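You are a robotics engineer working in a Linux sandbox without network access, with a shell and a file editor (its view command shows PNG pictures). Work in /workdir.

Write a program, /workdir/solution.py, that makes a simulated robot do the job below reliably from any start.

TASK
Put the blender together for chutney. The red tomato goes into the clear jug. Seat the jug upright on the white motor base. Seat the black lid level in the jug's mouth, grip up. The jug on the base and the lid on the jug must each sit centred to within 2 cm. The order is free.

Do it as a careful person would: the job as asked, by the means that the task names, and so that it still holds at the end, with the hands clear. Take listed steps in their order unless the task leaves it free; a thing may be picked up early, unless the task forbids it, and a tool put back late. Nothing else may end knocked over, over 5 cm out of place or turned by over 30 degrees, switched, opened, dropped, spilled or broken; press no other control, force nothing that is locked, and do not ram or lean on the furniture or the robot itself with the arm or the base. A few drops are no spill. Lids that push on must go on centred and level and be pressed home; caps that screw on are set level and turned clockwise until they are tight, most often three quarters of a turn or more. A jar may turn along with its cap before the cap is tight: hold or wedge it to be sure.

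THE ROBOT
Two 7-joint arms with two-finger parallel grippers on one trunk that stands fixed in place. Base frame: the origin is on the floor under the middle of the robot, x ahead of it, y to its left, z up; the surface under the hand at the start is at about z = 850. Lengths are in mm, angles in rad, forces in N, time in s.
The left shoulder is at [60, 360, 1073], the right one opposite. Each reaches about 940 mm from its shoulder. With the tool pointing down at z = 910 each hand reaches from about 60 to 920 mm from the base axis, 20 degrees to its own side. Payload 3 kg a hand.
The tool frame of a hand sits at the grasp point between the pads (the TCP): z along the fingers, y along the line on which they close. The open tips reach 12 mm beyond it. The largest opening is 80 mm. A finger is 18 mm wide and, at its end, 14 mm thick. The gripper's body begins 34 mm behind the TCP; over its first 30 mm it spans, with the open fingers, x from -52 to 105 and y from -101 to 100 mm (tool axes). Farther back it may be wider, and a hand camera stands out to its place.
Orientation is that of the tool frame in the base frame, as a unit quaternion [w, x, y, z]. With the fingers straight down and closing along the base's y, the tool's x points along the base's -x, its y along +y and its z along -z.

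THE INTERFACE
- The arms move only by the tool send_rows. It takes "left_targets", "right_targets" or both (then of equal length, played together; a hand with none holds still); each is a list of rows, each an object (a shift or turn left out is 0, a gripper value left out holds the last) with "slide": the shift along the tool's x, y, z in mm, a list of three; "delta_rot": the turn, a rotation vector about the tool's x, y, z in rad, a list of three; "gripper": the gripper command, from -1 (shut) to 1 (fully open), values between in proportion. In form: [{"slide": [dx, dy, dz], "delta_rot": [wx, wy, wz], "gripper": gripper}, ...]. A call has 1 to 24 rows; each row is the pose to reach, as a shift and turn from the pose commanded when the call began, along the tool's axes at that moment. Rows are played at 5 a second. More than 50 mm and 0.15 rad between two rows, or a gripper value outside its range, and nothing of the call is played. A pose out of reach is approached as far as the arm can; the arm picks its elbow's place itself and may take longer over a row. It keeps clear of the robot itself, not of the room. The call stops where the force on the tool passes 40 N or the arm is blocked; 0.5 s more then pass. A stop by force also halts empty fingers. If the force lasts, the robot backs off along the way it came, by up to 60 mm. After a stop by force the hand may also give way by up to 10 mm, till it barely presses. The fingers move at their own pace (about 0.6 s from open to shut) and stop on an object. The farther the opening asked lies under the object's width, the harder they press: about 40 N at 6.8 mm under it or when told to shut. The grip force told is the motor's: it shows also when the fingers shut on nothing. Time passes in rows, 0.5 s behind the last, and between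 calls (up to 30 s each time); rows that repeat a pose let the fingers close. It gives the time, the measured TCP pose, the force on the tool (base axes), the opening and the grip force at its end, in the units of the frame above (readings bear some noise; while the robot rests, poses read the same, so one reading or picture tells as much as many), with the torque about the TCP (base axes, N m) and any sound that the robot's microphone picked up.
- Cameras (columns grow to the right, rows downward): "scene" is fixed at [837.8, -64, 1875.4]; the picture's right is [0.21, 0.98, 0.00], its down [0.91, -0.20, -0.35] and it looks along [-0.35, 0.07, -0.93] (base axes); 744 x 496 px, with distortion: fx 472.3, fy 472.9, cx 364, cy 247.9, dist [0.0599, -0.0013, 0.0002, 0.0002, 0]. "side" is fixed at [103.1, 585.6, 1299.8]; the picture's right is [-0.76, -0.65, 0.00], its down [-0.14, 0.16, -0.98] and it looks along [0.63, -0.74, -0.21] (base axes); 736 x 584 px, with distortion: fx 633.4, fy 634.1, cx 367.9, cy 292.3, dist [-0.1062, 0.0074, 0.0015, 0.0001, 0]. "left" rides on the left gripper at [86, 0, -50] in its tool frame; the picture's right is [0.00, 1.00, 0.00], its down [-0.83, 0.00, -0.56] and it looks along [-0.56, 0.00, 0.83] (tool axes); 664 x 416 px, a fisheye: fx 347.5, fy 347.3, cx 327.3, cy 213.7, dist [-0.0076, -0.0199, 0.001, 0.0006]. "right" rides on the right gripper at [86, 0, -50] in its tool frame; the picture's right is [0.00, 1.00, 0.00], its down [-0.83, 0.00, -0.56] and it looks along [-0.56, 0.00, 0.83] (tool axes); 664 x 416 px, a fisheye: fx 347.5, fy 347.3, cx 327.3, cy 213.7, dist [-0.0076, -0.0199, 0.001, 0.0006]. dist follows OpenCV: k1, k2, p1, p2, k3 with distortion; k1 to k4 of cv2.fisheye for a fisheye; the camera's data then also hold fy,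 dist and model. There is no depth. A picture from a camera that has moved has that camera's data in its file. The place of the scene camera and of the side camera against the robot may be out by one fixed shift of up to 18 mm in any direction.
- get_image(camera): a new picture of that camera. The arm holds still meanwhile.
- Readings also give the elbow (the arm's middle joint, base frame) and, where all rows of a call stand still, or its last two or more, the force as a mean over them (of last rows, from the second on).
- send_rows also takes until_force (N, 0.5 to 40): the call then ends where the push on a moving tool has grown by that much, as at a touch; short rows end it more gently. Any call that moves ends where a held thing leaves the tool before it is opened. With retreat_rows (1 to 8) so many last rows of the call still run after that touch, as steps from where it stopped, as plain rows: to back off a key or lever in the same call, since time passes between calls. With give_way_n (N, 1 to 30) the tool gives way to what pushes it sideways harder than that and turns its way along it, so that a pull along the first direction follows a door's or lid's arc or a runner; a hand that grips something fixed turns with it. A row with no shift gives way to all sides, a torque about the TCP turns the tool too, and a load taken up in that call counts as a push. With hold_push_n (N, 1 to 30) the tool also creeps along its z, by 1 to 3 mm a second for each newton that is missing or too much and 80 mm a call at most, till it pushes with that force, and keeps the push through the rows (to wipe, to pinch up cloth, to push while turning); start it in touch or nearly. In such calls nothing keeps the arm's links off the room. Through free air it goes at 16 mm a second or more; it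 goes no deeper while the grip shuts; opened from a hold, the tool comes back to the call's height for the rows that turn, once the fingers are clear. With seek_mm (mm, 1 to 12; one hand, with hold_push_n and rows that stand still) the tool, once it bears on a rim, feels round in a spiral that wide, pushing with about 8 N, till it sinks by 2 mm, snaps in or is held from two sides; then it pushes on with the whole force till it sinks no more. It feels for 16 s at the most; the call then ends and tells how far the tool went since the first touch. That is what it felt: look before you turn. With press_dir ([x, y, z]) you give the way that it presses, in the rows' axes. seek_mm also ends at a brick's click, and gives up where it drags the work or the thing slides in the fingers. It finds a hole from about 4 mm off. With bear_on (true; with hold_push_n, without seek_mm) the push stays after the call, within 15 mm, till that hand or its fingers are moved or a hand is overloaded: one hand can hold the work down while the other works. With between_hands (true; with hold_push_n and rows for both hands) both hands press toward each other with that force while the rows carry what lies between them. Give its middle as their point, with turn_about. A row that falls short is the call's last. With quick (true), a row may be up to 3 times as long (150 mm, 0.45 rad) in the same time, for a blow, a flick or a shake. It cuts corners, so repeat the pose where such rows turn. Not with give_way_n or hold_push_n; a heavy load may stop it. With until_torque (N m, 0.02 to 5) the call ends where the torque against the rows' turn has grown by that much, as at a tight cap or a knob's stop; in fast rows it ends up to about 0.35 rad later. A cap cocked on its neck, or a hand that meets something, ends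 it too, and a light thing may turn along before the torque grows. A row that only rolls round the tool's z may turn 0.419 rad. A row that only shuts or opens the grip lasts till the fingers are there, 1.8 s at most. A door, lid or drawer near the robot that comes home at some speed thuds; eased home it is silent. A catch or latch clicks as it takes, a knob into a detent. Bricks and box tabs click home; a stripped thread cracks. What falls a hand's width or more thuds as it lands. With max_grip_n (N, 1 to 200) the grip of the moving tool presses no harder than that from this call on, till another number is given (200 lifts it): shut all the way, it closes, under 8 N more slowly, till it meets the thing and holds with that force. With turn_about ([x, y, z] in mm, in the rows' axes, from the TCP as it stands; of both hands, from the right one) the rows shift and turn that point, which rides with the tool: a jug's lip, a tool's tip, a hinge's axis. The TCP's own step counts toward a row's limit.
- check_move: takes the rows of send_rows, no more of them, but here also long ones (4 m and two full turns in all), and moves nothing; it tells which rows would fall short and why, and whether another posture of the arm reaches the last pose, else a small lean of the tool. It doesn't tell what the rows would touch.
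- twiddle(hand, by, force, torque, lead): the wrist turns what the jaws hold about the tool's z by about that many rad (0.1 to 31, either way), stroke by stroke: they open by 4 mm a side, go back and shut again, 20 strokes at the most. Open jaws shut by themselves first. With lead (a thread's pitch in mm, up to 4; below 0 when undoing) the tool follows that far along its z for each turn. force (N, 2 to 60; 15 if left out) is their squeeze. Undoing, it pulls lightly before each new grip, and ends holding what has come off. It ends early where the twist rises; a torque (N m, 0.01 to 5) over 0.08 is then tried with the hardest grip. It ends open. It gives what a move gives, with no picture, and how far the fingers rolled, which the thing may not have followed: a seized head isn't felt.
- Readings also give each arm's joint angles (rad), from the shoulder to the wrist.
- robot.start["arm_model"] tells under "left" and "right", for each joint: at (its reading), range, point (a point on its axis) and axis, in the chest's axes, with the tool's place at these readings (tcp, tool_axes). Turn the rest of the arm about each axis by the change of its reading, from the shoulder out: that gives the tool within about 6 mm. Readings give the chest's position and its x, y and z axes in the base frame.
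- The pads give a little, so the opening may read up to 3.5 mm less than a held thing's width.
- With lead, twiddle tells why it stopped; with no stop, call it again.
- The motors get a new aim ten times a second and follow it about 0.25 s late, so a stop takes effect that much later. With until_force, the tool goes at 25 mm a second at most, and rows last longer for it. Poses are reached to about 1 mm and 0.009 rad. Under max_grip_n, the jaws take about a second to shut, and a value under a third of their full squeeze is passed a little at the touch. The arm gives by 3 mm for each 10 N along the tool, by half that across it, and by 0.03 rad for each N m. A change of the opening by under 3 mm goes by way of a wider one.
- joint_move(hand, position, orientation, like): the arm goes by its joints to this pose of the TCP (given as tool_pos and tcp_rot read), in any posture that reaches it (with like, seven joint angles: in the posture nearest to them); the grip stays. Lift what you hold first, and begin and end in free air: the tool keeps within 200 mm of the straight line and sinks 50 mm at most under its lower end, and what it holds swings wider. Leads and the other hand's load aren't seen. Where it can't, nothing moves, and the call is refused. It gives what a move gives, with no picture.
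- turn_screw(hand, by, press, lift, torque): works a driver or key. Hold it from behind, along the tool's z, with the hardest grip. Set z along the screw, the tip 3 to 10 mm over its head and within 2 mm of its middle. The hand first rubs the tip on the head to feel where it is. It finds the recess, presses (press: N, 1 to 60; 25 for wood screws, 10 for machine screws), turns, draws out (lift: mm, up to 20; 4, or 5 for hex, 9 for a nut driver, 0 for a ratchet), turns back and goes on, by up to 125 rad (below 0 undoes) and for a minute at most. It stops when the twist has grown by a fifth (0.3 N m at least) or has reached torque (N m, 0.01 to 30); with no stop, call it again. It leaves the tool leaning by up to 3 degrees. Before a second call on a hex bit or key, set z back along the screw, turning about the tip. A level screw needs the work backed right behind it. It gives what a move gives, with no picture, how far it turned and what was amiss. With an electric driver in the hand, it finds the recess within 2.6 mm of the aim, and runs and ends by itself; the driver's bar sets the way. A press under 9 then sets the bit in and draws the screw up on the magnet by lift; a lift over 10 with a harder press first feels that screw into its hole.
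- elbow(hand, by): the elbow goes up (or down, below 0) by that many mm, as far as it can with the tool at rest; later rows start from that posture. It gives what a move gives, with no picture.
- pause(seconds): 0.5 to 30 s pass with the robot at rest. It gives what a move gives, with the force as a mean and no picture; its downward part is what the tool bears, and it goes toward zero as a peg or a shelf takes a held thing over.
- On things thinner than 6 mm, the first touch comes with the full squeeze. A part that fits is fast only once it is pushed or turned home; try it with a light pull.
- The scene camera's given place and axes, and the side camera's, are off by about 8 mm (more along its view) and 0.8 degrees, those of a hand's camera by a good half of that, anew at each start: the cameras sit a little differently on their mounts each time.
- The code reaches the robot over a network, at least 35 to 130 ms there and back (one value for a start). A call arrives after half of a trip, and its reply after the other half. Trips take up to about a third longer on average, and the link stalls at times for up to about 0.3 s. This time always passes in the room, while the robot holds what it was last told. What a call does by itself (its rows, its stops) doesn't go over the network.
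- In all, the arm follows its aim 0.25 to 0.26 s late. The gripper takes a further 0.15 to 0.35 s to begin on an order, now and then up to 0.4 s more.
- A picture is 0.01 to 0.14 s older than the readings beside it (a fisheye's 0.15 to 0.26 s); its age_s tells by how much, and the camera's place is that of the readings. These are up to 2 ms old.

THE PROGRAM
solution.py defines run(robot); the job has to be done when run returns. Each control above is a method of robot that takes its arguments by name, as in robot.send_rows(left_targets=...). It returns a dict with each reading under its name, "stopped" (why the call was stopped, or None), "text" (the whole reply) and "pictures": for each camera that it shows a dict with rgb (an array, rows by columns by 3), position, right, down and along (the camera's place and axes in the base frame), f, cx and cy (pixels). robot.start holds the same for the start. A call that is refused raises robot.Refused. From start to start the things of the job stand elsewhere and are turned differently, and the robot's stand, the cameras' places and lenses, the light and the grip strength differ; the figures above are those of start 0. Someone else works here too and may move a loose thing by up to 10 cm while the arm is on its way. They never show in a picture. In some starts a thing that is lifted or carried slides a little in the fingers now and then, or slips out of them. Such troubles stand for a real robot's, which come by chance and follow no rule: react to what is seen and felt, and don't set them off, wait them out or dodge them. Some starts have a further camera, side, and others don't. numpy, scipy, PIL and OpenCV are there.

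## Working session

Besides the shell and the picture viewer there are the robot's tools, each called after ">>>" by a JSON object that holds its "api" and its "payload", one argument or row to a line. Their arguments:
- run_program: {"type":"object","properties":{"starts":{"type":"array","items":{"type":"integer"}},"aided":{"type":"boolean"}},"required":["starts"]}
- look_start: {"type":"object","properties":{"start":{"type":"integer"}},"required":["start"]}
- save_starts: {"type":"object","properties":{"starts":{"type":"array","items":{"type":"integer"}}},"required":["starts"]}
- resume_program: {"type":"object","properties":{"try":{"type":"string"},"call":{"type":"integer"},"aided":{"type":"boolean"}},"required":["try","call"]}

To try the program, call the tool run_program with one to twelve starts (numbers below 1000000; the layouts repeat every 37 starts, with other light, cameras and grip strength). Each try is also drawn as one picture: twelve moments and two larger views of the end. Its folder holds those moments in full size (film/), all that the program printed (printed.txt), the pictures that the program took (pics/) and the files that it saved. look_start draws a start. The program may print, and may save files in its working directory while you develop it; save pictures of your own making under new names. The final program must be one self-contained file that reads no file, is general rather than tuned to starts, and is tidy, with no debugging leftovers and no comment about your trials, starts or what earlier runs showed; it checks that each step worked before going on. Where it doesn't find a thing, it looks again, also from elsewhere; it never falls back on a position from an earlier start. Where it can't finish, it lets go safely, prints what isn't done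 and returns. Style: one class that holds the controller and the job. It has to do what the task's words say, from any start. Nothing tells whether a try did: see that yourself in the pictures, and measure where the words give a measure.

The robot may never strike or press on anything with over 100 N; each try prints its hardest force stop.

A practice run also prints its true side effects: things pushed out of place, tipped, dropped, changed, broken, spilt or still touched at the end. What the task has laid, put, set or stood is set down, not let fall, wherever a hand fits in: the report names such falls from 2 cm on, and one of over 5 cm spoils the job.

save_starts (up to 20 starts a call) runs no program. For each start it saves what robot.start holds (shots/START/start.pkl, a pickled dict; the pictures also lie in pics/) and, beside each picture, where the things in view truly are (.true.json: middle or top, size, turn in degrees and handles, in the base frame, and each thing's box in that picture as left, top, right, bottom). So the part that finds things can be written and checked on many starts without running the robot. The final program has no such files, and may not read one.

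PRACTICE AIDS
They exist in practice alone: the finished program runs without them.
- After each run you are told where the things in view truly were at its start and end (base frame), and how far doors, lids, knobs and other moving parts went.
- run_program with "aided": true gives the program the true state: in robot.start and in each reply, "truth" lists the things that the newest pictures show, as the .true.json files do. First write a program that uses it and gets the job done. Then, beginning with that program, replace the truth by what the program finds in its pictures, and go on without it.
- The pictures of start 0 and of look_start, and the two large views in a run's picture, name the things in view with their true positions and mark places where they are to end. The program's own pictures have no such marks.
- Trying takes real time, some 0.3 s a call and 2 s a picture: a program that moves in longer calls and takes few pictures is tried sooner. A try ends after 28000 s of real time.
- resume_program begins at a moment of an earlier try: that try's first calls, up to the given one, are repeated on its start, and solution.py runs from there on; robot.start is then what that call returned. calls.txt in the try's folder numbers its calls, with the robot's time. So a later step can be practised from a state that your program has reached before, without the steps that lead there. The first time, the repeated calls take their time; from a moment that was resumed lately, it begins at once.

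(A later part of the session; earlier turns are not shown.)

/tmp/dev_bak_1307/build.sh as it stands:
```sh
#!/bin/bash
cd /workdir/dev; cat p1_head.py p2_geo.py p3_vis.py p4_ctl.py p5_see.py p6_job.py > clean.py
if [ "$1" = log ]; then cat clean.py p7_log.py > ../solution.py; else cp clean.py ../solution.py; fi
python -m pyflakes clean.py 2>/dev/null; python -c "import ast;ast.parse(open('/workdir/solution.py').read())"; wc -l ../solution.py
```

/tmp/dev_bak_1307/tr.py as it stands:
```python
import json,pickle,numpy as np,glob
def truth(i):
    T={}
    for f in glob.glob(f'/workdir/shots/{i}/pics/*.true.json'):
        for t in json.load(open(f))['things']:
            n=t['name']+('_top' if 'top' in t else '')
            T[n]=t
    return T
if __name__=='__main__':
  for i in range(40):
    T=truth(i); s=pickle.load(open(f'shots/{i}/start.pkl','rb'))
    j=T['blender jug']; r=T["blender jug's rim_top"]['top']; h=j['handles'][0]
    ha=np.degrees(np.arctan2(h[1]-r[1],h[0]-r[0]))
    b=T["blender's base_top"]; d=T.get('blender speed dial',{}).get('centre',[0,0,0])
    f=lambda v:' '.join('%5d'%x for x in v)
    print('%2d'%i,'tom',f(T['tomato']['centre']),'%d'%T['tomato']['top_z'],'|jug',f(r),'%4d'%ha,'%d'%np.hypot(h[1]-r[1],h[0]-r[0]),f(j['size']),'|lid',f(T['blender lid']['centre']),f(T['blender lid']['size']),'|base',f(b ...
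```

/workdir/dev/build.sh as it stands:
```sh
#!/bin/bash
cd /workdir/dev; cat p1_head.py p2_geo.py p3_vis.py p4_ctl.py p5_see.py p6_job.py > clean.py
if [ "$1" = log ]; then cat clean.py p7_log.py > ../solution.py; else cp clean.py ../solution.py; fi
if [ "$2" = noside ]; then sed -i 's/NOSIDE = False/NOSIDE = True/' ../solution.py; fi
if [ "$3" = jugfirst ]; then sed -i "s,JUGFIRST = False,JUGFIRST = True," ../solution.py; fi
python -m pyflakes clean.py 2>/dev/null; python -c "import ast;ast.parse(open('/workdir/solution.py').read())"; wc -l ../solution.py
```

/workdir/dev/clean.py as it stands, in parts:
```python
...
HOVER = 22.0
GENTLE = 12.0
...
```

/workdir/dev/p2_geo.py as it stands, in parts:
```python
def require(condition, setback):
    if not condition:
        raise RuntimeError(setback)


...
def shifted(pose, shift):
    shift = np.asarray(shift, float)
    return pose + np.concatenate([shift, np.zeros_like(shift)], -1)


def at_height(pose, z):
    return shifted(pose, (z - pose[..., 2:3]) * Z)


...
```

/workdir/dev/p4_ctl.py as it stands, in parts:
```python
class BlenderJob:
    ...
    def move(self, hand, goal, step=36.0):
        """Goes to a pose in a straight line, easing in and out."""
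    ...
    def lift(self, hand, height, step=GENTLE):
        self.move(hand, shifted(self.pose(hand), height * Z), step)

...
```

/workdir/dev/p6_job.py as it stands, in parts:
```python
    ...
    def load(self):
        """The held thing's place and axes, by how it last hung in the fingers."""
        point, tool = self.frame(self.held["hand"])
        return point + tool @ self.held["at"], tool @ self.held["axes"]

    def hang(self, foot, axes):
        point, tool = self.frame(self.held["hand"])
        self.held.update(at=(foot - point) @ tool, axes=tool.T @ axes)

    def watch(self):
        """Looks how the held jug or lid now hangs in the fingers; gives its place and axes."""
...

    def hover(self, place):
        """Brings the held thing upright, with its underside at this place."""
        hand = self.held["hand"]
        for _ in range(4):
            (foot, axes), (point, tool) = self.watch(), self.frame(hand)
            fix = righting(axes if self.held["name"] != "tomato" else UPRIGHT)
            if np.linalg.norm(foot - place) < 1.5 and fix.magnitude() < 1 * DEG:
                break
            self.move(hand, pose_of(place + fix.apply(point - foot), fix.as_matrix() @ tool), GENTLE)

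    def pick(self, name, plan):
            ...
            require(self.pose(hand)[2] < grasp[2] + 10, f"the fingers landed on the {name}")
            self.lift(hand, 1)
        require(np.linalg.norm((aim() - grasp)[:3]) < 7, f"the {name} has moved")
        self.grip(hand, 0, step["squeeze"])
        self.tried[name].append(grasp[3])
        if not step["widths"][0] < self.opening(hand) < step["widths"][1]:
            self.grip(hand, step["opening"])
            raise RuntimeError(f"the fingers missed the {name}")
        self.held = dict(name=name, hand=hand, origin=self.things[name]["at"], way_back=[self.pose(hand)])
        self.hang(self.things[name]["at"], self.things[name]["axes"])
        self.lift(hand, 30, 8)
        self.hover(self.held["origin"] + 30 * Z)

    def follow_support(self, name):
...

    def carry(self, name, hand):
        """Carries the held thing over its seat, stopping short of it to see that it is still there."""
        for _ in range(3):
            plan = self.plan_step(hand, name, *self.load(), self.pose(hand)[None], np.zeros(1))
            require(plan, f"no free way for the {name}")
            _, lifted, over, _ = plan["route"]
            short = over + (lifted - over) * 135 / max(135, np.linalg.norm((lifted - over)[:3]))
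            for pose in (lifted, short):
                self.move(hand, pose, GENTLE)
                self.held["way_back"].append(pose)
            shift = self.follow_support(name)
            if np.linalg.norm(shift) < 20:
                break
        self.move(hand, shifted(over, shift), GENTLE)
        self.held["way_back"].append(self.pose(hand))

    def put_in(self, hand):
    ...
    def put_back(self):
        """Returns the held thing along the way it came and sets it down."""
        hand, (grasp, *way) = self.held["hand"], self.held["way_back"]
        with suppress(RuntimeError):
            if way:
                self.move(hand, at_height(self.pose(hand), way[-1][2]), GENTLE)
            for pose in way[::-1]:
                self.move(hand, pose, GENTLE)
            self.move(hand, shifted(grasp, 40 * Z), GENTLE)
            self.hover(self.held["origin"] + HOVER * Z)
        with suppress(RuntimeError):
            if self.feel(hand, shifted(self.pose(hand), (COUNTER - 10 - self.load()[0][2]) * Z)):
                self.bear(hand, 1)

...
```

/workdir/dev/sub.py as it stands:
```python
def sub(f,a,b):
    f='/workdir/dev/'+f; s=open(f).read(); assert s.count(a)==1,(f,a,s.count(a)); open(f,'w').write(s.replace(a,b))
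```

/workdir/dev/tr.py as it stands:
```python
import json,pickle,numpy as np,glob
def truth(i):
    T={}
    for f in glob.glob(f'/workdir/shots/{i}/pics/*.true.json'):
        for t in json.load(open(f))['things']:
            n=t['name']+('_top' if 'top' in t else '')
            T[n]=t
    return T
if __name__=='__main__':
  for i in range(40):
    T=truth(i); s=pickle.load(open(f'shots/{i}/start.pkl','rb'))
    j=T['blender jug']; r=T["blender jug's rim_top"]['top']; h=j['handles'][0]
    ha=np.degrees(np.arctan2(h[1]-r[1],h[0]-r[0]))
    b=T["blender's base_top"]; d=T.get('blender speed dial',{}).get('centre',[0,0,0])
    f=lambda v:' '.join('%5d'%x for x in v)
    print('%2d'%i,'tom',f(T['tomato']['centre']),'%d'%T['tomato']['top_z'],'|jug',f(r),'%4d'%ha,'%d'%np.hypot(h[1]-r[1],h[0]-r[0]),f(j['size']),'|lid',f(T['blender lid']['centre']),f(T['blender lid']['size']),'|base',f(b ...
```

View /workdir/runs/025_start205/film.png

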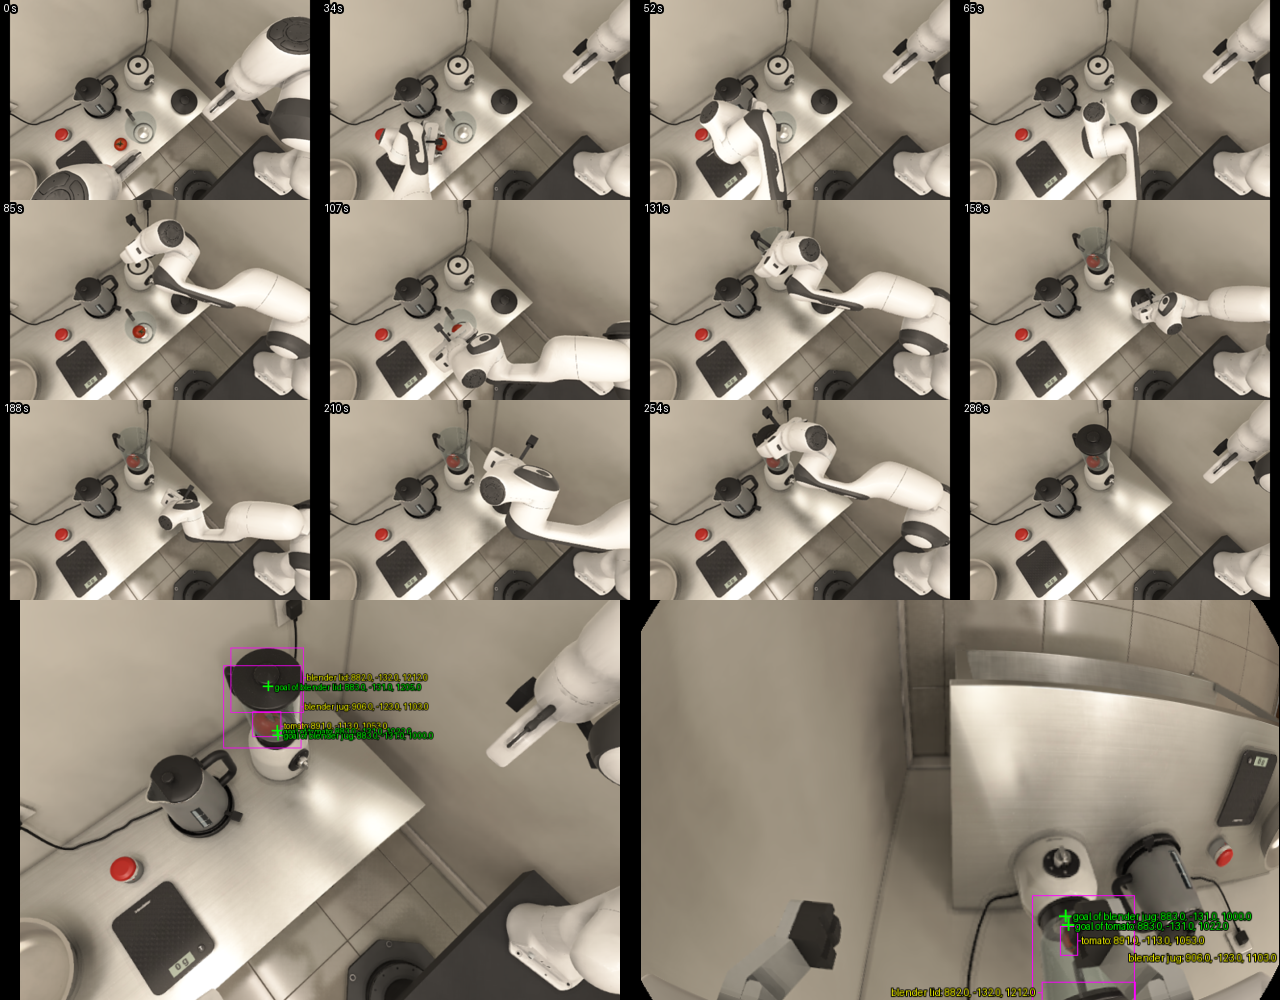

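```bash
cd /workdir/runs; grep -A45 -m1 "PLAN jug" 025_start208/log.txt | grep -v "track \(base\|lid\)" | cut -c1-190; python - <<'EOF'
import pickle
P=pickle.load(open('/workdir/runs/025_start208/pics.pkl','rb'))
print([(i,p['read']['right_grip_force']) for i,p in enumerate(P) if p['held']])
EOF
```

```text
PLAN jug right cost 0.7 [334.2  42.    2.5] -> [354.2  42.    2.5] 0.8s
    #32 joint r t78 [ 572.4   56.6 1257.3] [-25.6  41.9   2.6] F[0.3, -0.3, -0.5] op80.0  
    #33 send_ r t80 [ 571.5   57.2 1257.5] [-25.6  41.9   2.6] F[0.2, -0.6, 0.1] op44.1  
    #34 pic 8 right
  track jug right True m0.85 [627.5 106.4 849.9] tilt[ 0. -0.]
    #35 send_ r t82 [ 597.5   46.3 1228.5] [-25.7  41.9   2.4] F[0.3, 0.4, -0.3] op44.1  
    #36 send_ r t85 [ 596.3   45.5 1083.7] [-26.2  41.9   2.5] F[-1.4, 0.3, 0.9] op44.1  
    #37 pic 9 right
  track jug right True m0.89 [627.5 106.4 849.9] tilt[ 0. -0.]
    #38 send_ r t87 [ 596.1   46.9 1083.5] [-25.7  42.4   2.3] F[0.4, 0.3, -0.1] op44.1  
    #39 send_F r t91 [ 595.8   46.2 1041.6] [-25.7  41.9   2.5] F[0.2, -0.1, 0.3] op44.1  
    #40 pic 10 right
  track jug right True m0.80 [627.5 106.4 849.9] tilt[ 0. -0.]
    #41 send_ r t93 [ 595.9   46.3 1041.9] [-25.7  41.9   3. ] F[0.3, -1.5, 1.1] op2.8  
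    #42 send_ r t95 [ 597.1   46.  1070. ] [-25.6  41.6   1.9] F[0.3, -0.3, -8.4] op4.0  
    #43 pic 11 right
  watch m0.91 (stay 0.22) [614.5  83.1 855.9] tilt[3.6 6.1]
    #44 send_ r t98 [ 596.3   47.  1088.5] [-25.7  42.6   9.5] F[-0.7, 0.4, -8.4] op7.1  
    #45 pic 12 right
  watch m0.82 (stay 0.18) [603.1  66.7 871.7] tilt[ 6.4 11. ]
    #46 send_ r t102 [ 597.1   45.7 1094. ] [-25.4  43.6  23. ] F[-0.6, -0.7, 1.4] op0.2 stopped in row 12 (right hand): the held thing left the tool; the commanded pose is now th 
SETBACK the jug slipped out of the fingers
    #47 send_ r t103 [ 596.4   44.8 1095.2] [-25.4  43.6  22.8] F[-1.9, -1.9, 5.5] op36.1  
    #48 send_ r t105 [ 597.3   45.  1128.9] [-25.4  43.6  23. ] F[-0.1, 0.9, -0.2] op35.8  
    #49 send_ r t107 [ 595.7   45.3 1180.7] [-25.4  43.6  23. ] F[-0.3, -0.3, 0.2] op35.8  
    #50 send_ r t109 [ 595.8   45.4 1180.6] [-25.4  43.6  23. ] F[-0.4, 0.3, 0.1] op79.7  
    #51 joint r t111 [ 580.   106.9 1223.3] [ 0.1 35.2  0.1] F[-0.1, -0.1, 0.0] op79.7  
    #52 pic 13 right
  track jug right False m0.15 
    #53 joint r t115 [ 459.6 -342.2 1320.1] [-179.8   -0.1   -0.1] F[-0.5, -0.4, -1.0] op79.7  
    #54 joint l t118 [ 650.9  147.2 1223.2] [-120.1   35.1    0.1] F[-0.2, -0.1, -0.4] op79.8  
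    #55 pic 14 left
  track jug left False m0.15 
  find jug 2 views (array([592.,  56., 850.]), True) 2.4s [591.7  58.6 850. ] tilt[ 0. -0.]
    #56 joint l t121 [ 615.7  100.9 1213.5] [-120.1   35.     0.1] F[0.2, -0.1, 0.0] op79.8  
    #57 pic 15 left
  track tomato left True m1.00 [602.   68.7 873.5] tilt[-0. -0.]
    #58 joint l t124 [ 459.8  342.2 1319.7] [180.   -0.1   0.2] F[0.0, 0.4, 0.7] op79.8  
    #59 joint r t128 [ 811.6 -202.3 1226.6] [-30.2  34.9  -0.1] F[-0.4, 0.2, 0.0] op79.7  
    #60 pic 16 right
[(3, 0.0), (4, 0.1), (5, 0.2), (11, 24.3), (12, 24.1), (20, 23.9), (21, 24.5), (22, 24.4), (23, 24.2), (24, 24.2), (25, 24.1), (26, 24.5), (27, 24.3), (33, 23.1), (34, 22.9), (35, 23.3), (36, 23.2), (37, 23.2)]
```

>>> {"api": "save_starts", "payload": {
  "starts": [1001,2002,3003,5005,7777,10010,20021,33333,50052,77777,100003,123456,250001,400004,555555,654321,777001,888888,900009,999999]
}}

```text
shots/1001: start.pkl, pics/000_scene.true.json, pics/000_right.true.json, pics/000_left.true.json, pics/000_side.true.json
shots/2002: start.pkl, pics/000_scene.true.json, pics/000_right.true.json, pics/000_left.true.json, pics/000_side.true.json
shots/3003: start.pkl, pics/000_scene.true.json, pics/000_right.true.json, pics/000_left.true.json, pics/000_side.true.json
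shots/5005: start.pkl, pics/000_scene.true.json, pics/000_right.true.json, pics/000_left.true.json, pics/000_side.true.json
shots/7777: start.pkl, pics/000_scene.true.json, pics/000_right.true.json, pics/000_left.true.json, pics/000_side.true.json
shots/10010: start.pkl, pics/000_scene.true.json, pics/000_right.true.json, pics/000_left.true.json, pics/000_side.true.json
shots/20021: start.pkl, pics/000_scene.true.json, pics/000_right.true.json, pics/000_left.true.json, pics/000_side.true.json
shots/33333: start.pkl, pics/000_scene.true.json, pics/000_right.true.json, pics/000_left.true.json, pics/000_side.true.json
shots/50052: start.pkl, pics/000_scene.true.json, pics/000_right.true.json, pics/000_left.true.json, pics/000_side.true.json
shots/77777: start.pkl, pics/000_scene.true.json, pics/000_right.true.json, pics/000_left.true.json, pics/000_side.true.json
shots/100003: start.pkl, pics/000_scene.true.json, pics/000_right.true.json, pics/000_left.true.json, pics/000_side.true.json
shots/123456: start.pkl, pics/000_scene.true.json, pics/000_right.true.json, pics/000_left.true.json, pics/000_side.true.json
shots/250001: start.pkl, pics/000_scene.true.json, pics/000_right.true.json, pics/000_left.true.json, pics/000_side.true.json
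shots/400004: start.pkl, pics/000_scene.true.json, pics/000_right.true.json, pics/000_left.true.json, pics/000_side.true.json
shots/555555: start.pkl, pics/000_scene.true.json, pics/000_right.true.json, pics/000_left.true.json, pics/000_side.true.json
shots/654321: start.pkl, pics/000_scene.true.json, pics/000_right.true.json, pics/000_left.true.json, pics/000_side.true.json
shots/777001: start.pkl, pics/000_scene.true.json, pics/000_right.true.json, pics/000_left.true.json, pics/000_side.true.json
shots/888888: start.pkl, pics/000_scene.true.json, pics/000_right.true.json, pics/000_left.true.json, pics/000_side.true.json
shots/900009: start.pkl, pics/000_scene.true.json, pics/000_right.true.json, pics/000_left.true.json, pics/000_side.true.json
shots/999999: start.pkl, pics/000_scene.true.json, pics/000_right.true.json, pics/000_left.true.json, pics/000_side.true.json
```

```bash
cd /workdir/dev; cat > ed.py <<'EOF'
from sub import sub
sub('p6_job.py', '''origin=self.things[name]["at"], way_back=[self.pose(hand)])
        self.hang(self.things[name]["at"], self.things[name]["axes"])
        self.lift(hand, 30, 8)
        self.hover(self.held["origin"] + 30 * Z)
''', '''origin=self.things[name]["at"], way_back=[])
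        self.hang(self.things[name]["at"], self.things[name]["axes"])
        self.held["grip"] = self.grip_height()
        self.lift(hand, 30, 8)
        self.check_grip()
        self.hover(self.held["origin"] + 30 * Z)
        self.held["way_back"].append(self.pose(hand))
''')
sub('p6_job.py', '''    def hover(self, place):''', '''    def grip_height(self):
        """How high on the held thing the fingers are."""
        return -self.held["at"] @ self.held["axes"][:, 2]

    def check_grip(self):
        self.watch()
        require(self.grip_height() < self.held["grip"] + 5, f"the {self.held['name']} slid in the fingers")

    def hover(self, place):''')
sub('p6_job.py', '''            for pose in (lifted, short):
                self.move(hand, pose, GENTLE)
                self.held["way_back"].append(pose)
''', '''            self.advance(lifted)
            self.check_grip()
            self.advance(short)
''')
sub('p6_job.py', '''        self.move(hand, shifted(over, shift), GENTLE)
        self.held["way_back"].append(self.pose(hand))
''', '''        self.advance(shifted(over, shift))
''')
sub('p6_job.py', '''    def carry(self, name, hand):''', '''    def advance(self, pose):
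        """Carries the held thing on to a pose, and notes the way back."""
        self.move(self.held["hand"], pose, GENTLE)
        self.held["way_back"].append(pose)

    def carry(self, name, hand):''')
sub('p6_job.py', '''        hand, (grasp, *way) = self.held["hand"], self.held["way_back"]
        with suppress(RuntimeError):
            if way:
                self.move(hand, at_height(self.pose(hand), way[-1][2]), GENTLE)
            for pose in way[::-1]:
                self.move(hand, pose, GENTLE)
            self.move(hand, shifted(grasp, 40 * Z), GENTLE)
            self.hover(self.held["origin"] + HOVER * Z)
''', '''        hand, way = self.held["hand"], self.held["way_back"]
        with suppress(RuntimeError):
            if way:
                for pose in [at_height(self.pose(hand), way[-1][2]), *way[:0:-1], shifted(way[0], 15 * Z)]:
                    self.move(hand, pose, GENTLE)
                self.hover(self.held["origin"] + HOVER * Z)
''')
EOF
python ed.py; ./build.sh log; python - <<'EOF'
import pickle,glob,os
for d in sorted(glob.glob('/workdir/shots/*'),key=lambda d:int(os.path.basename(d))):
    i=int(os.path.basename(d))
    s=pickle.load(open(d+'/start.pkl','rb'))
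    if i>200 or 'side' not in s['pictures']: print(i,i%37,list(s['pictures']),[int(p['rgb'].mean()) for p in s['pictures'].values()])
EOF
cat t20.py
```

```text
1230 ../solution.py
1001 2 ['scene', 'right', 'left', 'side'] [133, 134, 136, 143]
2002 4 ['scene', 'right', 'left', 'side'] [119, 107, 144, 127]
3003 6 ['scene', 'right', 'left', 'side'] [118, 127, 110, 116]
5005 10 ['scene', 'right', 'left', 'side'] [122, 117, 124, 132]
7777 7 ['scene', 'right', 'left', 'side'] [128, 133, 132, 143]
10010 20 ['scene', 'right', 'left', 'side'] [104, 112, 99, 99]
20021 4 ['scene', 'right', 'left', 'side'] [131, 138, 143, 147]
33333 33 ['scene', 'right', 'left', 'side'] [115, 108, 108, 121]
50052 28 ['scene', 'right', 'left', 'side'] [117, 103, 113, 133]
77777 3 ['scene', 'right', 'left', 'side'] [122, 114, 100, 121]
100003 29 ['scene', 'right', 'left', 'side'] [129, 114, 134, 136]
123456 24 ['scene', 'right', 'left', 'side'] [151, 146, 119, 132]
250001 29 ['scene', 'right', 'left', 'side'] [122, 119, 130, 128]
400004 34 ['scene', 'right', 'left', 'side'] [125, 117, 147, 148]
555555 0 ['scene', 'right', 'left', 'side'] [122, 113, 101, 112]
654321 13 ['scene', 'right', 'left', 'side'] [137, 110, 109, 124]
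777001 1 ['scene', 'right', 'left', 'side'] [142, 118, 110, 136]
888888 0 ['scene', 'right', 'left', 'side'] [118, 109, 112, 129]
900009 21 ['scene', 'right', 'left', 'side'] [125, 119, 119, 117]
999999 0 ['scene', 'right', 'left', 'side'] [109, 111, 97, 117]
import sys,pickle,time,multiprocessing as mp
from clean import *
from tr import truth
np.set_printoptions(suppress=True,linewidth=200,precision=1)
class R: pass
def work(i):
    r=R(); r.start=pickle.load(open(f'/workdir/shots/{i}/start.pkl','rb'))
    if 'noside' in sys.argv: r.start['pictures'].pop('side',None)
    j=BlenderJob(r); s=f'{i}: '
    for n in THINGS:
        if not j.find(n,j.views)[1]: s+=f'MISS {n} '
    if not all(n in j.things for n in THINGS[:4]): return s
    if 'noplan' in sys.argv: return s
    for n in STEPS:
        t=time.time()
        try: p=j.choose(n)
        except RuntimeError: s+=f'| {n} NONE '; continue
        ro=p['route']; s+=f"| {n} {p['hand'][0]} c{p['cost']:.1f} {ro[2,3:5]/DEG} {ro[-1,3:5]/DEG} up{ro[4,2]-ro[5,2]:.0f} {time.time()-t:.1f}s "
        if n=='jug': j.expect('jug',j.seat('jug'),turn(Z,ro[-1,3]-ro[2,3])@j.things['jug']['axes'])
    return s
if __name__=='__main__':
    cv2.setNumThreads(1)
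    with mp.Pool(2) as p:
        for s in p.imap(work,[int(a) for a in sys.argv[1:] if a.isdigit()]): print(s,flush=True)
```

```bash
cd /workdir/dev; export OMP_NUM_THREADS=1; python t20.py 1001 2002 3003 5005 7777 10010 20021 33333 50052 77777 100003 123456 250001 400004 555555 654321 777001 888888 900009 999999 noplan | tr '\n' ' '; python - <<'EOF'
from PIL import Image
ims=[Image.open(f'/workdir/shots/{i}/pics/000_{c}.png').convert('RGB').resize((620,440)) for i in (400004,145) for c in ('scene','side')]
o=Image.new('RGB',(1240,880))
for k,im in enumerate(ims): o.paste(im,((k%2)*620,(k//2)*440))
o.save('/workdir/viz/l34.png')
import json
for t in json.load(open('/workdir/shots/400004/pics/000_scene.true.json')): print(t) if isinstance(t,dict) else None
EOF
```

```text
1001:  2002:  3003:  5005:  7777:  10010:  20021:  33333:  50052:  77777:  100003:  123456:  250001:  400004: MISS base  555555:  654321:  777001:  888888:  900009:  999999:  
```

View /workdir/viz/l34.png

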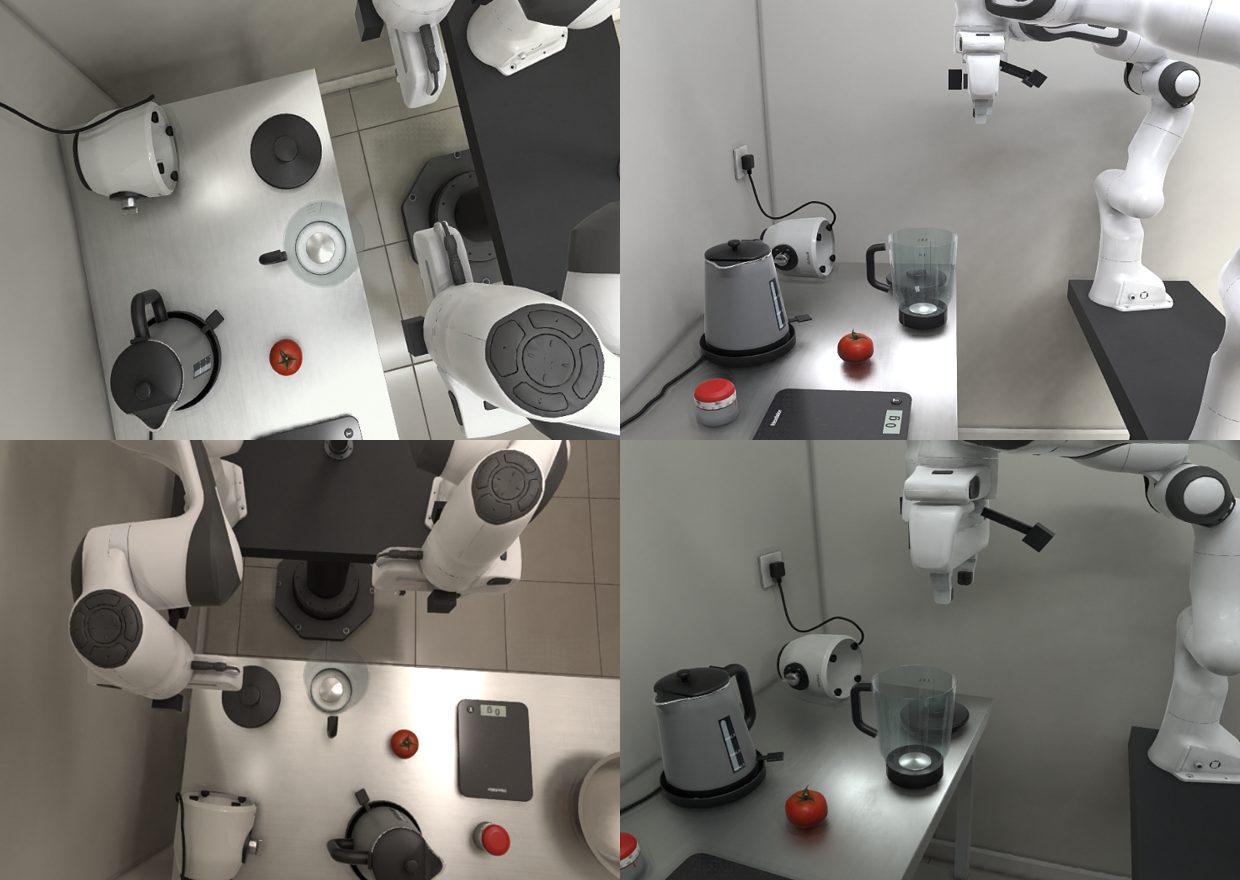

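>>> {"api": "run_program", "payload": {
  "starts": [212,213,214,215,216,217,218,219,220,221,222,223]
}}

```text
start 212: the program ran to its end; ended at 218 s after 109 calls; force stops 0; side effects: none; picture: runs/027_start212/film.png
truly, at the start (base frame, mm): tomato middle [640.0, -359.0, 876.0]; blender jug top [454.0, -431.0, 872.0], turned -45.0 degrees; blender jug middle [472.0, -449.0, 953.0], turned -45.0 degrees; blender's base top [417.0, -677.0, 1000.0], turned -51.0 degrees; blender lid middle [283.0, -551.0, 869.0], turned -45.0 degrees; blender jug's rim top [454.0, -431.0, 1055.0], turned 45.0 degrees; blender drive middle [417.0, -677.0, 996.0], turned to -0.0 degrees (shut 0.0, open 180.0); blender speed dial middle [358.0, -605.0, 935.0], turned to 0.0 degrees (shut 0.0, open 120.0); blender middle [417.0, -677.0, 925.0], turned -141.0 degrees; kitchen scale tare button middle [699.0, -140.0, 869.0], slid to -0.0 (shut 0.0, open 2.0)
truly, at the end (base frame, mm): tomato middle [414.0, -680.0, 1048.0]; blender jug top [416.0, -677.0, 1022.0], turned -45.0 degrees; blender jug middle [434.0, -695.0, 1103.0], turned -45.0 degrees; blender's base top [417.0, -677.0, 1000.0], turned -51.0 degrees; blender lid middle [413.0, -678.0, 1212.0], turned -44.0 degrees; blender jug's rim top [416.0, -677.0, 1205.0], turned 45.0 degrees; kettle lid middle [767.0, -506.0, 1065.0], turned to -0.0 degrees (shut 0.0, open 82.0)
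truly, parts that move: blender drive turns from 0 (shut) to 180 (open) degrees: -0 at the start, -0 to -0 on the way, -0 at the end; blender speed dial turns from 0 (shut) to 120 (open) degrees: 0 at the start, 0 to 0 on the way, 0 at the end; kitchen scale tare button slides from 0 (shut) to 2 (open) mm: -0 at the start, -0 to -0 on the way, -0 at the end; kettle lid turns from 0 (shut) to 82 (open) degrees: -0 at the start, -0 to -0 on the way, -0 at the end; kettle switch turns from 0 (shut) to 14 (open) degrees: 0 at the start, 0 to 0 on the way, 0 at the end; timer dial turns from 0 (shut) to 355 (open) degrees: 0 at the start, 0 to 0 on the way, 0 at the end
The blender is put together.

start 213: the program ran to its end; ended at 212 s after 109 calls; force stops 0; side effects: none; picture: runs/027_start213/film.png
truly, at the start (base frame, mm): tomato middle [674.0, 242.0, 876.0]; blender jug top [589.0, 31.0, 872.0], turned 0.0 degrees; blender jug middle [614.0, 31.0, 953.0], turned 0.0 degrees; blender's base top [858.0, -219.0, 1000.0], turned 62.0 degrees; blender lid middle [603.0, -199.0, 869.0], turned -101.0 degrees; blender jug's rim top [589.0, 31.0, 1055.0], turned 90.0 degrees; blender drive middle [858.0, -219.0, 996.0], turned to -0.0 degrees (shut 0.0, open 180.0); blender speed dial middle [814.0, -301.0, 935.0], turned to 0.0 degrees (shut 0.0, open 120.0)
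truly, at the end (base frame, mm): tomato middle [863.0, -217.0, 1048.0]; blender jug top [857.0, -219.0, 1022.0], turned 20.0 degrees; blender jug middle [881.0, -211.0, 1103.0], turned 20.0 degrees; blender's base top [858.0, -219.0, 1000.0], turned 62.0 degrees; blender lid middle [858.0, -220.0, 1212.0], turned -101.0 degrees; blender jug's rim top [857.0, -219.0, 1205.0], turned 110.0 degrees
truly, parts that move: blender drive turns from 0 (shut) to 180 (open) degrees: -0 at the start, -0 to -0 on the way, -0 at the end; blender speed dial turns from 0 (shut) to 120 (open) degrees: 0 at the start, 0 to 0 on the way, 0 at the end; kettle lid turns from 0 (shut) to 82 (open) degrees: -0 at the start, -0 to -0 on the way, -0 at the end; kitchen scale tare button slides from 0 (shut) to 2 (open) mm: -0 at the start, -0 to -0 on the way, -0 at the end; kettle switch turns from 0 (shut) to 14 (open) degrees: 0 at the start, 0 to 0 on the way, 0 at the end; timer dial turns from 0 (shut) to 355 (open) degrees: 0 at the start, 0 to 0 on the way, 0 at the end
The blender is put together.

start 214: the program ran to its end; ended at 211 s after 119 calls; force stops 0; side effects: none; picture: runs/027_start214/film.png
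truly, at the start (base frame, mm): tomato middle [762.0, 167.0, 876.0]; blender jug top [614.0, -87.0, 872.0], turned 0.0 degrees; blender jug middle [639.0, -87.0, 953.0], turned 0.0 degrees; blender's base top [890.0, -208.0, 1000.0], turned 29.0 degrees; blender lid middle [667.0, -272.0, 869.0], turned 170.0 degrees; blender jug's rim top [614.0, -87.0, 1055.0], turned 90.0 degrees
truly, at the end (base frame, mm): tomato middle [889.0, -205.0, 1048.0]; blender jug top [889.0, -208.0, 1022.0], turned 20.0 degrees; blender jug middle [913.0, -199.0, 1103.0], turned 20.0 degrees; blender's base top [890.0, -208.0, 1000.0], turned 29.0 degrees; blender lid middle [889.0, -210.0, 1212.0], turned -169.0 degrees; blender jug's rim top [889.0, -208.0, 1205.0], turned 110.0 degrees
truly, parts that move: kettle lid turns from 0 (shut) to 82 (open) degrees: -0 at the start, -0 to -0 on the way, -0 at the end; kettle switch turns from 0 (shut) to 14 (open) degrees: 0 at the start, 0 to 0 on the way, 0 at the end; kitchen scale tare button slides from 0 (shut) to 2 (open) mm: -0 at the start, -0 to -0 on the way, -0 at the end; timer dial turns from 0 (shut) to 355 (open) degrees: 0 at the start, 0 to 0 on the way, 0 at the end; blender drive turns from 0 (shut) to 180 (open) degrees: -0 at the start, -0 to -0 on the way, 0 at the end; blender speed dial turns from 0 (shut) to 120 (open) degrees: 0 at the start, 0 to 0 on the way, 0 at the end
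The blender is put together.

start 215: the program ran to its end; ended at 228 s after 125 calls; force stops 0; side effects: none; picture: runs/027_start215/film.png
truly, at the start (base frame, mm): tomato middle [727.0, 167.0, 876.0]; blender jug top [657.0, 6.0, 872.0], turned 0.0 degrees; blender jug middle [682.0, 6.0, 953.0], turned 0.0 degrees; blender's base top [799.0, -257.0, 1000.0], turned 74.0 degrees; blender lid middle [595.0, -204.0, 869.0], turned -170.0 degrees; blender jug's rim top [657.0, 6.0, 1055.0], turned 90.0 degrees; kettle lid middle [901.0, 135.0, 1065.0], turned to -0.0 degrees (shut 0.0, open 82.0); blender drive middle [799.0, -257.0, 996.0], turned to -0.0 degrees (shut 0.0, open 180.0); blender speed dial middle [773.0, -346.0, 935.0], turned to 0.0 degrees (shut 0.0, open 120.0); kettle switch middle [803.0, 83.0, 888.0], turned to 0.0 degrees (shut 0.0, open 14.0)
truly, at the end (base frame, mm): tomato middle [799.0, -265.0, 1048.0]; blender jug top [799.0, -257.0, 1022.0], turned 20.0 degrees; blender jug middle [822.0, -249.0, 1103.0], turned 20.0 degrees; blender's base top [799.0, -257.0, 1000.0], turned 74.0 degrees; blender lid middle [798.0, -260.0, 1212.0], turned -171.0 degrees; blender jug's rim top [799.0, -257.0, 1205.0], turned 110.0 degrees
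truly, parts that move: kettle lid turns from 0 (shut) to 82 (open) degrees: -0 at the start, -0 to -0 on the way, -0 at the end; blender drive turns from 0 (shut) to 180 (open) degrees: -0 at the start, -0 to -0 on the way, 0 at the end; blender speed dial turns from 0 (shut) to 120 (open) degrees: 0 at the start, 0 to 0 on the way, 0 at the end; kettle switch turns from 0 (shut) to 14 (open) degrees: 0 at the start, 0 to 0 on the way, 0 at the end; kitchen scale tare button slides from 0 (shut) to 2 (open) mm: -0 at the start, -0 to -0 on the way, -0 at the end; timer dial turns from 0 (shut) to 355 (open) degrees: 0 at the start, 0 to 0 on the way, 0 at the end
Setback: the lid is no longer where it was.
Setback: the right hand did not get to [ 702.  -88. 1339.].
The blender is put together.

start 216: the program ran to its end; ended at 290 s after 162 calls; force stops 0; side effects: none; picture: runs/027_start216/film.png
truly, at the start (base frame, mm): tomato middle [709.0, 196.0, 876.0]; blender jug top [671.0, 51.0, 872.0], turned 0.0 degrees; blender jug middle [696.0, 51.0, 953.0], turned 0.0 degrees; blender's base top [835.0, -223.0, 1000.0], turned -106.0 degrees; blender lid middle [573.0, -138.0, 869.0], turned 26.0 degrees; blender jug's rim top [671.0, 51.0, 1055.0], turned 90.0 degrees
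truly, at the end (base frame, mm): tomato middle [839.0, -229.0, 1048.0]; blender jug top [835.0, -222.0, 1022.0], turned 16.0 degrees; blender jug middle [859.0, -216.0, 1103.0], turned 16.0 degrees; blender's base top [835.0, -223.0, 1000.0], turned -106.0 degrees; blender lid middle [836.0, -220.0, 1212.0], turned 91.0 degrees; blender jug's rim top [835.0, -222.0, 1205.0], turned 106.0 degrees
truly, parts that move: kettle lid turns from 0 (shut) to 82 (open) degrees: -0 at the start, -0 to -0 on the way, -0 at the end; kettle switch turns from 0 (shut) to 14 (open) degrees: 0 at the start, 0 to 0 on the way, 0 at the end; kitchen scale tare button slides from 0 (shut) to 2 (open) mm: -0 at the start, -0 to -0 on the way, -0 at the end; timer dial turns from 0 (shut) to 355 (open) degrees: 0 at the start, 0 to 0 on the way, 0 at the end; blender speed dial turns from 0 (shut) to 120 (open) degrees: 0 at the start, 0 to 0 on the way, 0 at the end; blender drive turns from 0 (shut) to 180 (open) degrees: 0.6 at the start, 0.6 to 0.6 on the way, 0.6 at the end
Setback: the jug slipped out of the fingers.
Setback: the lid slid in the fingers.
The blender is put together.

start 217: the program ran to its end; ended at 205 s after 111 calls; force stops 0; side effects: none; picture: runs/027_start217/film.png
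truly, at the start (base frame, mm): tomato middle [645.0, 207.0, 876.0]; blender jug top [601.0, 51.0, 872.0], turned 0.0 degrees; blender jug middle [626.0, 51.0, 953.0], turned 0.0 degrees; blender's base top [862.0, -240.0, 1000.0], turned 71.0 degrees; blender lid middle [596.0, -125.0, 869.0], turned -86.0 degrees; blender jug's rim top [601.0, 51.0, 1055.0], turned 90.0 degrees
truly, at the end (base frame, mm): tomato middle [858.0, -242.0, 1048.0]; blender jug top [862.0, -239.0, 1022.0], turned 20.0 degrees; blender jug middle [885.0, -231.0, 1103.0], turned 20.0 degrees; blender's base top [862.0, -240.0, 1000.0], turned 71.0 degrees; blender lid middle [862.0, -243.0, 1212.0], turned -85.0 degrees; blender jug's rim top [862.0, -239.0, 1205.0], turned 110.0 degrees
truly, parts that move: kettle lid turns from 0 (shut) to 82 (open) degrees: -0 at the start, -0 to -0 on the way, -0 at the end; kitchen scale tare button slides from 0 (shut) to 2 (open) mm: -0 at the start, -0 to -0 on the way, -0 at the end; kettle switch turns from 0 (shut) to 14 (open) degrees: 0 at the start, 0 to 0 on the way, 0 at the end; timer dial turns from 0 (shut) to 355 (open) degrees: 0 at the start, 0 to 0 on the way, 0 at the end; blender drive turns from 0 (shut) to 180 (open) degrees: 4.6 at the start, 4.6 to 4.6 on the way, 4.6 at the end; blender speed dial turns from 0 (shut) to 120 (open) degrees: 0 at the start, 0 to 0 on the way, 0 at the end
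The blender is put together.

start 218: the program ran to its end; ended at 271 s after 134 calls; force stops 0; side effects: blender lid on the floor; blender lid was dropped, not set down; picture: runs/027_start218/film.png
truly, at the start (base frame, mm): tomato middle [681.0, 265.0, 876.0]; blender jug top [645.0, 29.0, 872.0], turned 0.0 degrees; blender jug middle [670.0, 29.0, 953.0], turned 0.0 degrees; blender's base top [847.0, -267.0, 1000.0], turned -61.0 degrees; blender lid middle [578.0, -197.0, 869.0], turned 113.0 degrees; blender jug's rim top [645.0, 29.0, 1055.0], turned 90.0 degrees; blender drive middle [847.0, -267.0, 996.0], turned to -0.0 degrees (shut 0.0, open 180.0); blender speed dial middle [803.0, -186.0, 935.0], turned to 0.0 degrees (shut 0.0, open 120.0); blender middle [847.0, -267.0, 925.0], turned -151.0 degrees; blender cord middle [929.0, -363.0, 981.0]; blender plug middle [1038.0, -320.0, 1160.0], turned -90.0 degrees
truly, at the end (base frame, mm): tomato middle [848.0, -272.0, 1048.0]; blender jug top [847.0, -268.0, 1022.0], turned 18.0 degrees; blender jug middle [871.0, -260.0, 1103.0], turned 18.0 degrees; blender's base top [847.0, -267.0, 1000.0], turned -61.0 degrees; blender lid middle [452.0, -77.0, 19.0], turned -4.0 degrees; blender jug's rim top [847.0, -268.0, 1205.0], turned 108.0 degrees
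truly, parts that move: blender drive turns from 0 (shut) to 180 (open) degrees: -0 at the start, -0 to -0 on the way, -0 at the end; blender speed dial turns from 0 (shut) to 120 (open) degrees: 0 at the start, 0 to 0 on the way, 0 at the end; kettle lid turns from 0 (shut) to 82 (open) degrees: -0 at the start, -0 to -0 on the way, -0 at the end; kitchen scale tare button slides from 0 (shut) to 2 (open) mm: -0 at the start, -0 to -0 on the way, -0 at the end; kettle switch turns from 0 (shut) to 14 (open) degrees: 0 at the start, 0 to 0 on the way, 0 at the end; timer dial turns from 0 (shut) to 355 (open) degrees: 0 at the start, 0 to 0 on the way, 0 at the end
Setback: the lid is no longer where it was.
Setback: the lid slipped out of the fingers.
The lid is nowhere to be seen standing.
Not done: the lid is not seen in its place with the jug.

start 219: the program ran to its end; ended at 63 s after 24 calls; force stops 0; side effects: none; picture: runs/027_start219/film.png
truly, at the start (base frame, mm): tomato middle [683.0, 183.0, 876.0]; blender jug top [569.0, 1.0, 872.0], turned 0.0 degrees; blender jug middle [594.0, 1.0, 953.0], turned 0.0 degrees; blender lid middle [595.0, -197.0, 869.0], turned 36.0 degrees; blender jug's rim top [569.0, 1.0, 1055.0], turned 90.0 degrees; kettle lid middle [901.0, 135.0, 1065.0], turned to -0.0 degrees (shut 0.0, open 82.0)
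truly, at the end (base frame, mm): tomato middle [683.0, 183.0, 876.0]; blender jug top [569.0, 1.0, 872.0], turned 0.0 degrees; blender jug middle [594.0, 1.0, 953.0], turned 0.0 degrees; blender lid middle [595.0, -197.0, 869.0], turned 36.0 degrees; blender jug's rim top [569.0, 1.0, 1055.0], turned 90.0 degrees
truly, parts that move: kettle lid turns from 0 (shut) to 82 (open) degrees: -0 at the start, -0 to -0 on the way, -0 at the end; kitchen scale tare button slides from 0 (shut) to 2 (open) mm: -0 at the start, -0 to -0 on the way, -0 at the end; kettle switch turns from 0 (shut) to 14 (open) degrees: 0 at the start, 0 to 0 on the way, 0 at the end; blender speed dial turns from 0 (shut) to 120 (open) degrees: 0.2 at the start, 0.2 to 0.2 on the way, 0.2 at the end
The base is nowhere to be seen standing.
Not done: the tomato is not seen in its place with the jug.
Not done: the jug is not seen in its place with the base.
Not done: the lid is not seen in its place with the jug.

start 220: the program ran to its end; ended at 246 s after 135 calls; force stops 0; side effects: none; picture: runs/027_start220/film.png
truly, at the start (base frame, mm): tomato middle [651.0, 260.0, 876.0]; blender jug top [572.0, 95.0, 872.0], turned 0.0 degrees; blender jug middle [597.0, 95.0, 953.0], turned 0.0 degrees; blender's base top [872.0, -160.0, 1000.0], turned -95.0 degrees; blender lid middle [635.0, -94.0, 869.0], turned -24.0 degrees; blender jug's rim top [572.0, 95.0, 1055.0], turned 90.0 degrees
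truly, at the end (base frame, mm): tomato middle [873.0, -157.0, 1048.0]; blender jug top [872.0, -160.0, 1022.0], turned 19.0 degrees; blender jug middle [895.0, -151.0, 1103.0], turned 19.0 degrees; blender's base top [872.0, -160.0, 1000.0], turned -95.0 degrees; blender lid middle [872.0, -157.0, 1212.0], turned 8.0 degrees; blender jug's rim top [872.0, -160.0, 1205.0], turned 109.0 degrees
truly, parts that move: kettle lid turns from 0 (shut) to 82 (open) degrees: -0 at the start, -0 to -0 on the way, -0 at the end; kitchen scale tare button slides from 0 (shut) to 2 (open) mm: -0 at the start, -0 to -0 on the way, -0 at the end; kettle switch turns from 0 (shut) to 14 (open) degrees: 0 at the start, 0 to 0 on the way, 0 at the end; timer dial turns from 0 (shut) to 355 (open) degrees: 0 at the start, 0 to 0 on the way, 0 at the end; blender speed dial turns from 0 (shut) to 120 (open) degrees: 0 at the start, 0 to 0 on the way, 0 at the end; blender drive turns from 0 (shut) to 180 (open) degrees: -0 at the start, -0 to -0 on the way, -0 at the end
Setback: the lid is no longer where it was.
The blender is put together.

start 221: the program ran to its end; ended at 293 s after 152 calls; force stops 0; side effects: none; picture: runs/027_start221/film.png
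truly, at the start (base frame, mm): tomato middle [679.0, -292.0, 876.0]; blender jug top [540.0, -408.0, 872.0], turned -45.0 degrees; blender jug middle [557.0, -425.0, 953.0], turned -45.0 degrees; blender's base top [420.0, -721.0, 1000.0], turned 67.0 degrees; blender lid middle [288.0, -527.0, 869.0], turned -15.0 degrees; blender jug's rim top [540.0, -408.0, 1055.0], turned 45.0 degrees; kettle lid middle [767.0, -506.0, 1065.0], turned to -0.0 degrees (shut 0.0, open 82.0); blender drive middle [420.0, -721.0, 996.0], turned to -0.1 degrees (shut 0.0, open 180.0)
truly, at the end (base frame, mm): tomato middle [423.0, -725.0, 1048.0]; blender jug top [420.0, -720.0, 1022.0], turned -25.0 degrees; blender jug middle [443.0, -731.0, 1103.0], turned -25.0 degrees; blender's base top [420.0, -721.0, 1000.0], turned 67.0 degrees; blender lid middle [419.0, -719.0, 1212.0], turned 5.0 degrees; blender jug's rim top [420.0, -720.0, 1205.0], turned 65.0 degrees; kettle lid middle [767.0, -506.0, 1065.0], turned to -0.0 degrees (shut 0.0, open 82.0)
truly, parts that move: kettle lid turns from 0 (shut) to 82 (open) degrees: -0 at the start, -0 to -0 on the way, -0 at the end; blender drive turns from 0 (shut) to 180 (open) degrees: -0.1 at the start, -0.1 to -0.1 on the way, -0.1 at the end; blender speed dial turns from 0 (shut) to 120 (open) degrees: 0 at the start, 0 to 0 on the way, 0 at the end; kettle switch turns from 0 (shut) to 14 (open) degrees: 0 at the start, 0 to 0 on the way, 0 at the end; kitchen scale tare button slides from 0 (shut) to 2 (open) mm: -0 at the start, -0 to -0 on the way, -0 at the end; timer dial turns from 0 (shut) to 355 (open) degrees: 0 at the start, 0 to 0 on the way, 0 at the end
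Setback: the lid slipped out of the fingers.
The blender is put together.

start 222: the program ran to its end; ended at 214 s after 114 calls; force stops 0; side effects: none; picture: runs/027_start222/film.png
truly, at the start (base frame, mm): tomato middle [741.0, 168.0, 876.0]; blender jug top [584.0, 28.0, 872.0], turned 0.0 degrees; blender jug middle [609.0, 28.0, 953.0], turned 0.0 degrees; blender's base top [831.0, -173.0, 1000.0], turned -48.0 degrees; blender lid middle [589.0, -165.0, 869.0], turned -33.0 degrees; blender jug's rim top [584.0, 28.0, 1055.0], turned 90.0 degrees; blender drive middle [831.0, -173.0, 996.0], turned to -0.0 degrees (shut 0.0, open 180.0)
truly, at the end (base frame, mm): tomato middle [833.0, -171.0, 1048.0]; blender jug top [830.0, -174.0, 1022.0], turned 20.0 degrees; blender jug middle [854.0, -165.0, 1103.0], turned 20.0 degrees; blender's base top [831.0, -173.0, 1000.0], turned -48.0 degrees; blender lid middle [831.0, -173.0, 1212.0], turned -37.0 degrees; blender jug's rim top [830.0, -174.0, 1205.0], turned 110.0 degrees
truly, parts that move: blender drive turns from 0 (shut) to 180 (open) degrees: -0 at the start, -0 to -0 on the way, 0 at the end; kettle lid turns from 0 (shut) to 82 (open) degrees: -0 at the start, -0 to -0 on the way, -0 at the end; kettle switch turns from 0 (shut) to 14 (open) degrees: 0 at the start, 0 to 0 on the way, 0 at the end; blender speed dial turns from 0 (shut) to 120 (open) degrees: 0 at the start, 0 to 0 on the way, 0 at the end; timer dial turns from 0 (shut) to 355 (open) degrees: 0 at the start, 0 to 0 on the way, 0 at the end; kitchen scale tare button slides from 0 (shut) to 2 (open) mm: -0 at the start, -0 to -0 on the way, -0 at the end
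The blender is put together.

start 223: the program ran to its end; ended at 229 s after 122 calls; force stops 0; side effects: none; picture: runs/027_start223/film.png
truly, at the start (base frame, mm): tomato middle [784.0, 233.0, 876.0]; blender jug top [623.0, 91.0, 872.0], turned 0.0 degrees; blender jug middle [648.0, 91.0, 953.0], turned 0.0 degrees; blender's base top [903.0, -245.0, 1000.0], turned 21.0 degrees; blender lid middle [683.0, -227.0, 869.0], turned 86.0 degrees; blender jug's rim top [623.0, 91.0, 1055.0], turned 90.0 degrees
truly, at the end (base frame, mm): tomato middle [897.0, -246.0, 1048.0]; blender jug top [902.0, -245.0, 1022.0], turned 12.0 degrees; blender jug middle [927.0, -240.0, 1103.0], turned 12.0 degrees; blender's base top [903.0, -245.0, 1000.0], turned 21.0 degrees; blender lid middle [903.0, -248.0, 1212.0], turned 86.0 degrees; blender jug's rim top [902.0, -245.0, 1205.0], turned 102.0 degrees
truly, parts that move: kettle lid turns from 0 (shut) to 82 (open) degrees: -0 at the start, -0 to -0 on the way, -0 at the end; kettle switch turns from 0 (shut) to 14 (open) degrees: 0 at the start, 0 to 0 on the way, 0 at the end; timer dial turns from 0 (shut) to 355 (open) degrees: 0 at the start, 0 to 0 on the way, 0 at the end; kitchen scale tare button slides from 0 (shut) to 2 (open) mm: -0 at the start, -0 to -0 on the way, -0 at the end; blender speed dial turns from 0 (shut) to 120 (open) degrees: 0 at the start, 0 to 0 on the way, 0 at the end; blender drive turns from 0 (shut) to 180 (open) degrees: -0 at the start, -0 to -0 on the way, -0 at the end
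The blender is put together.
```

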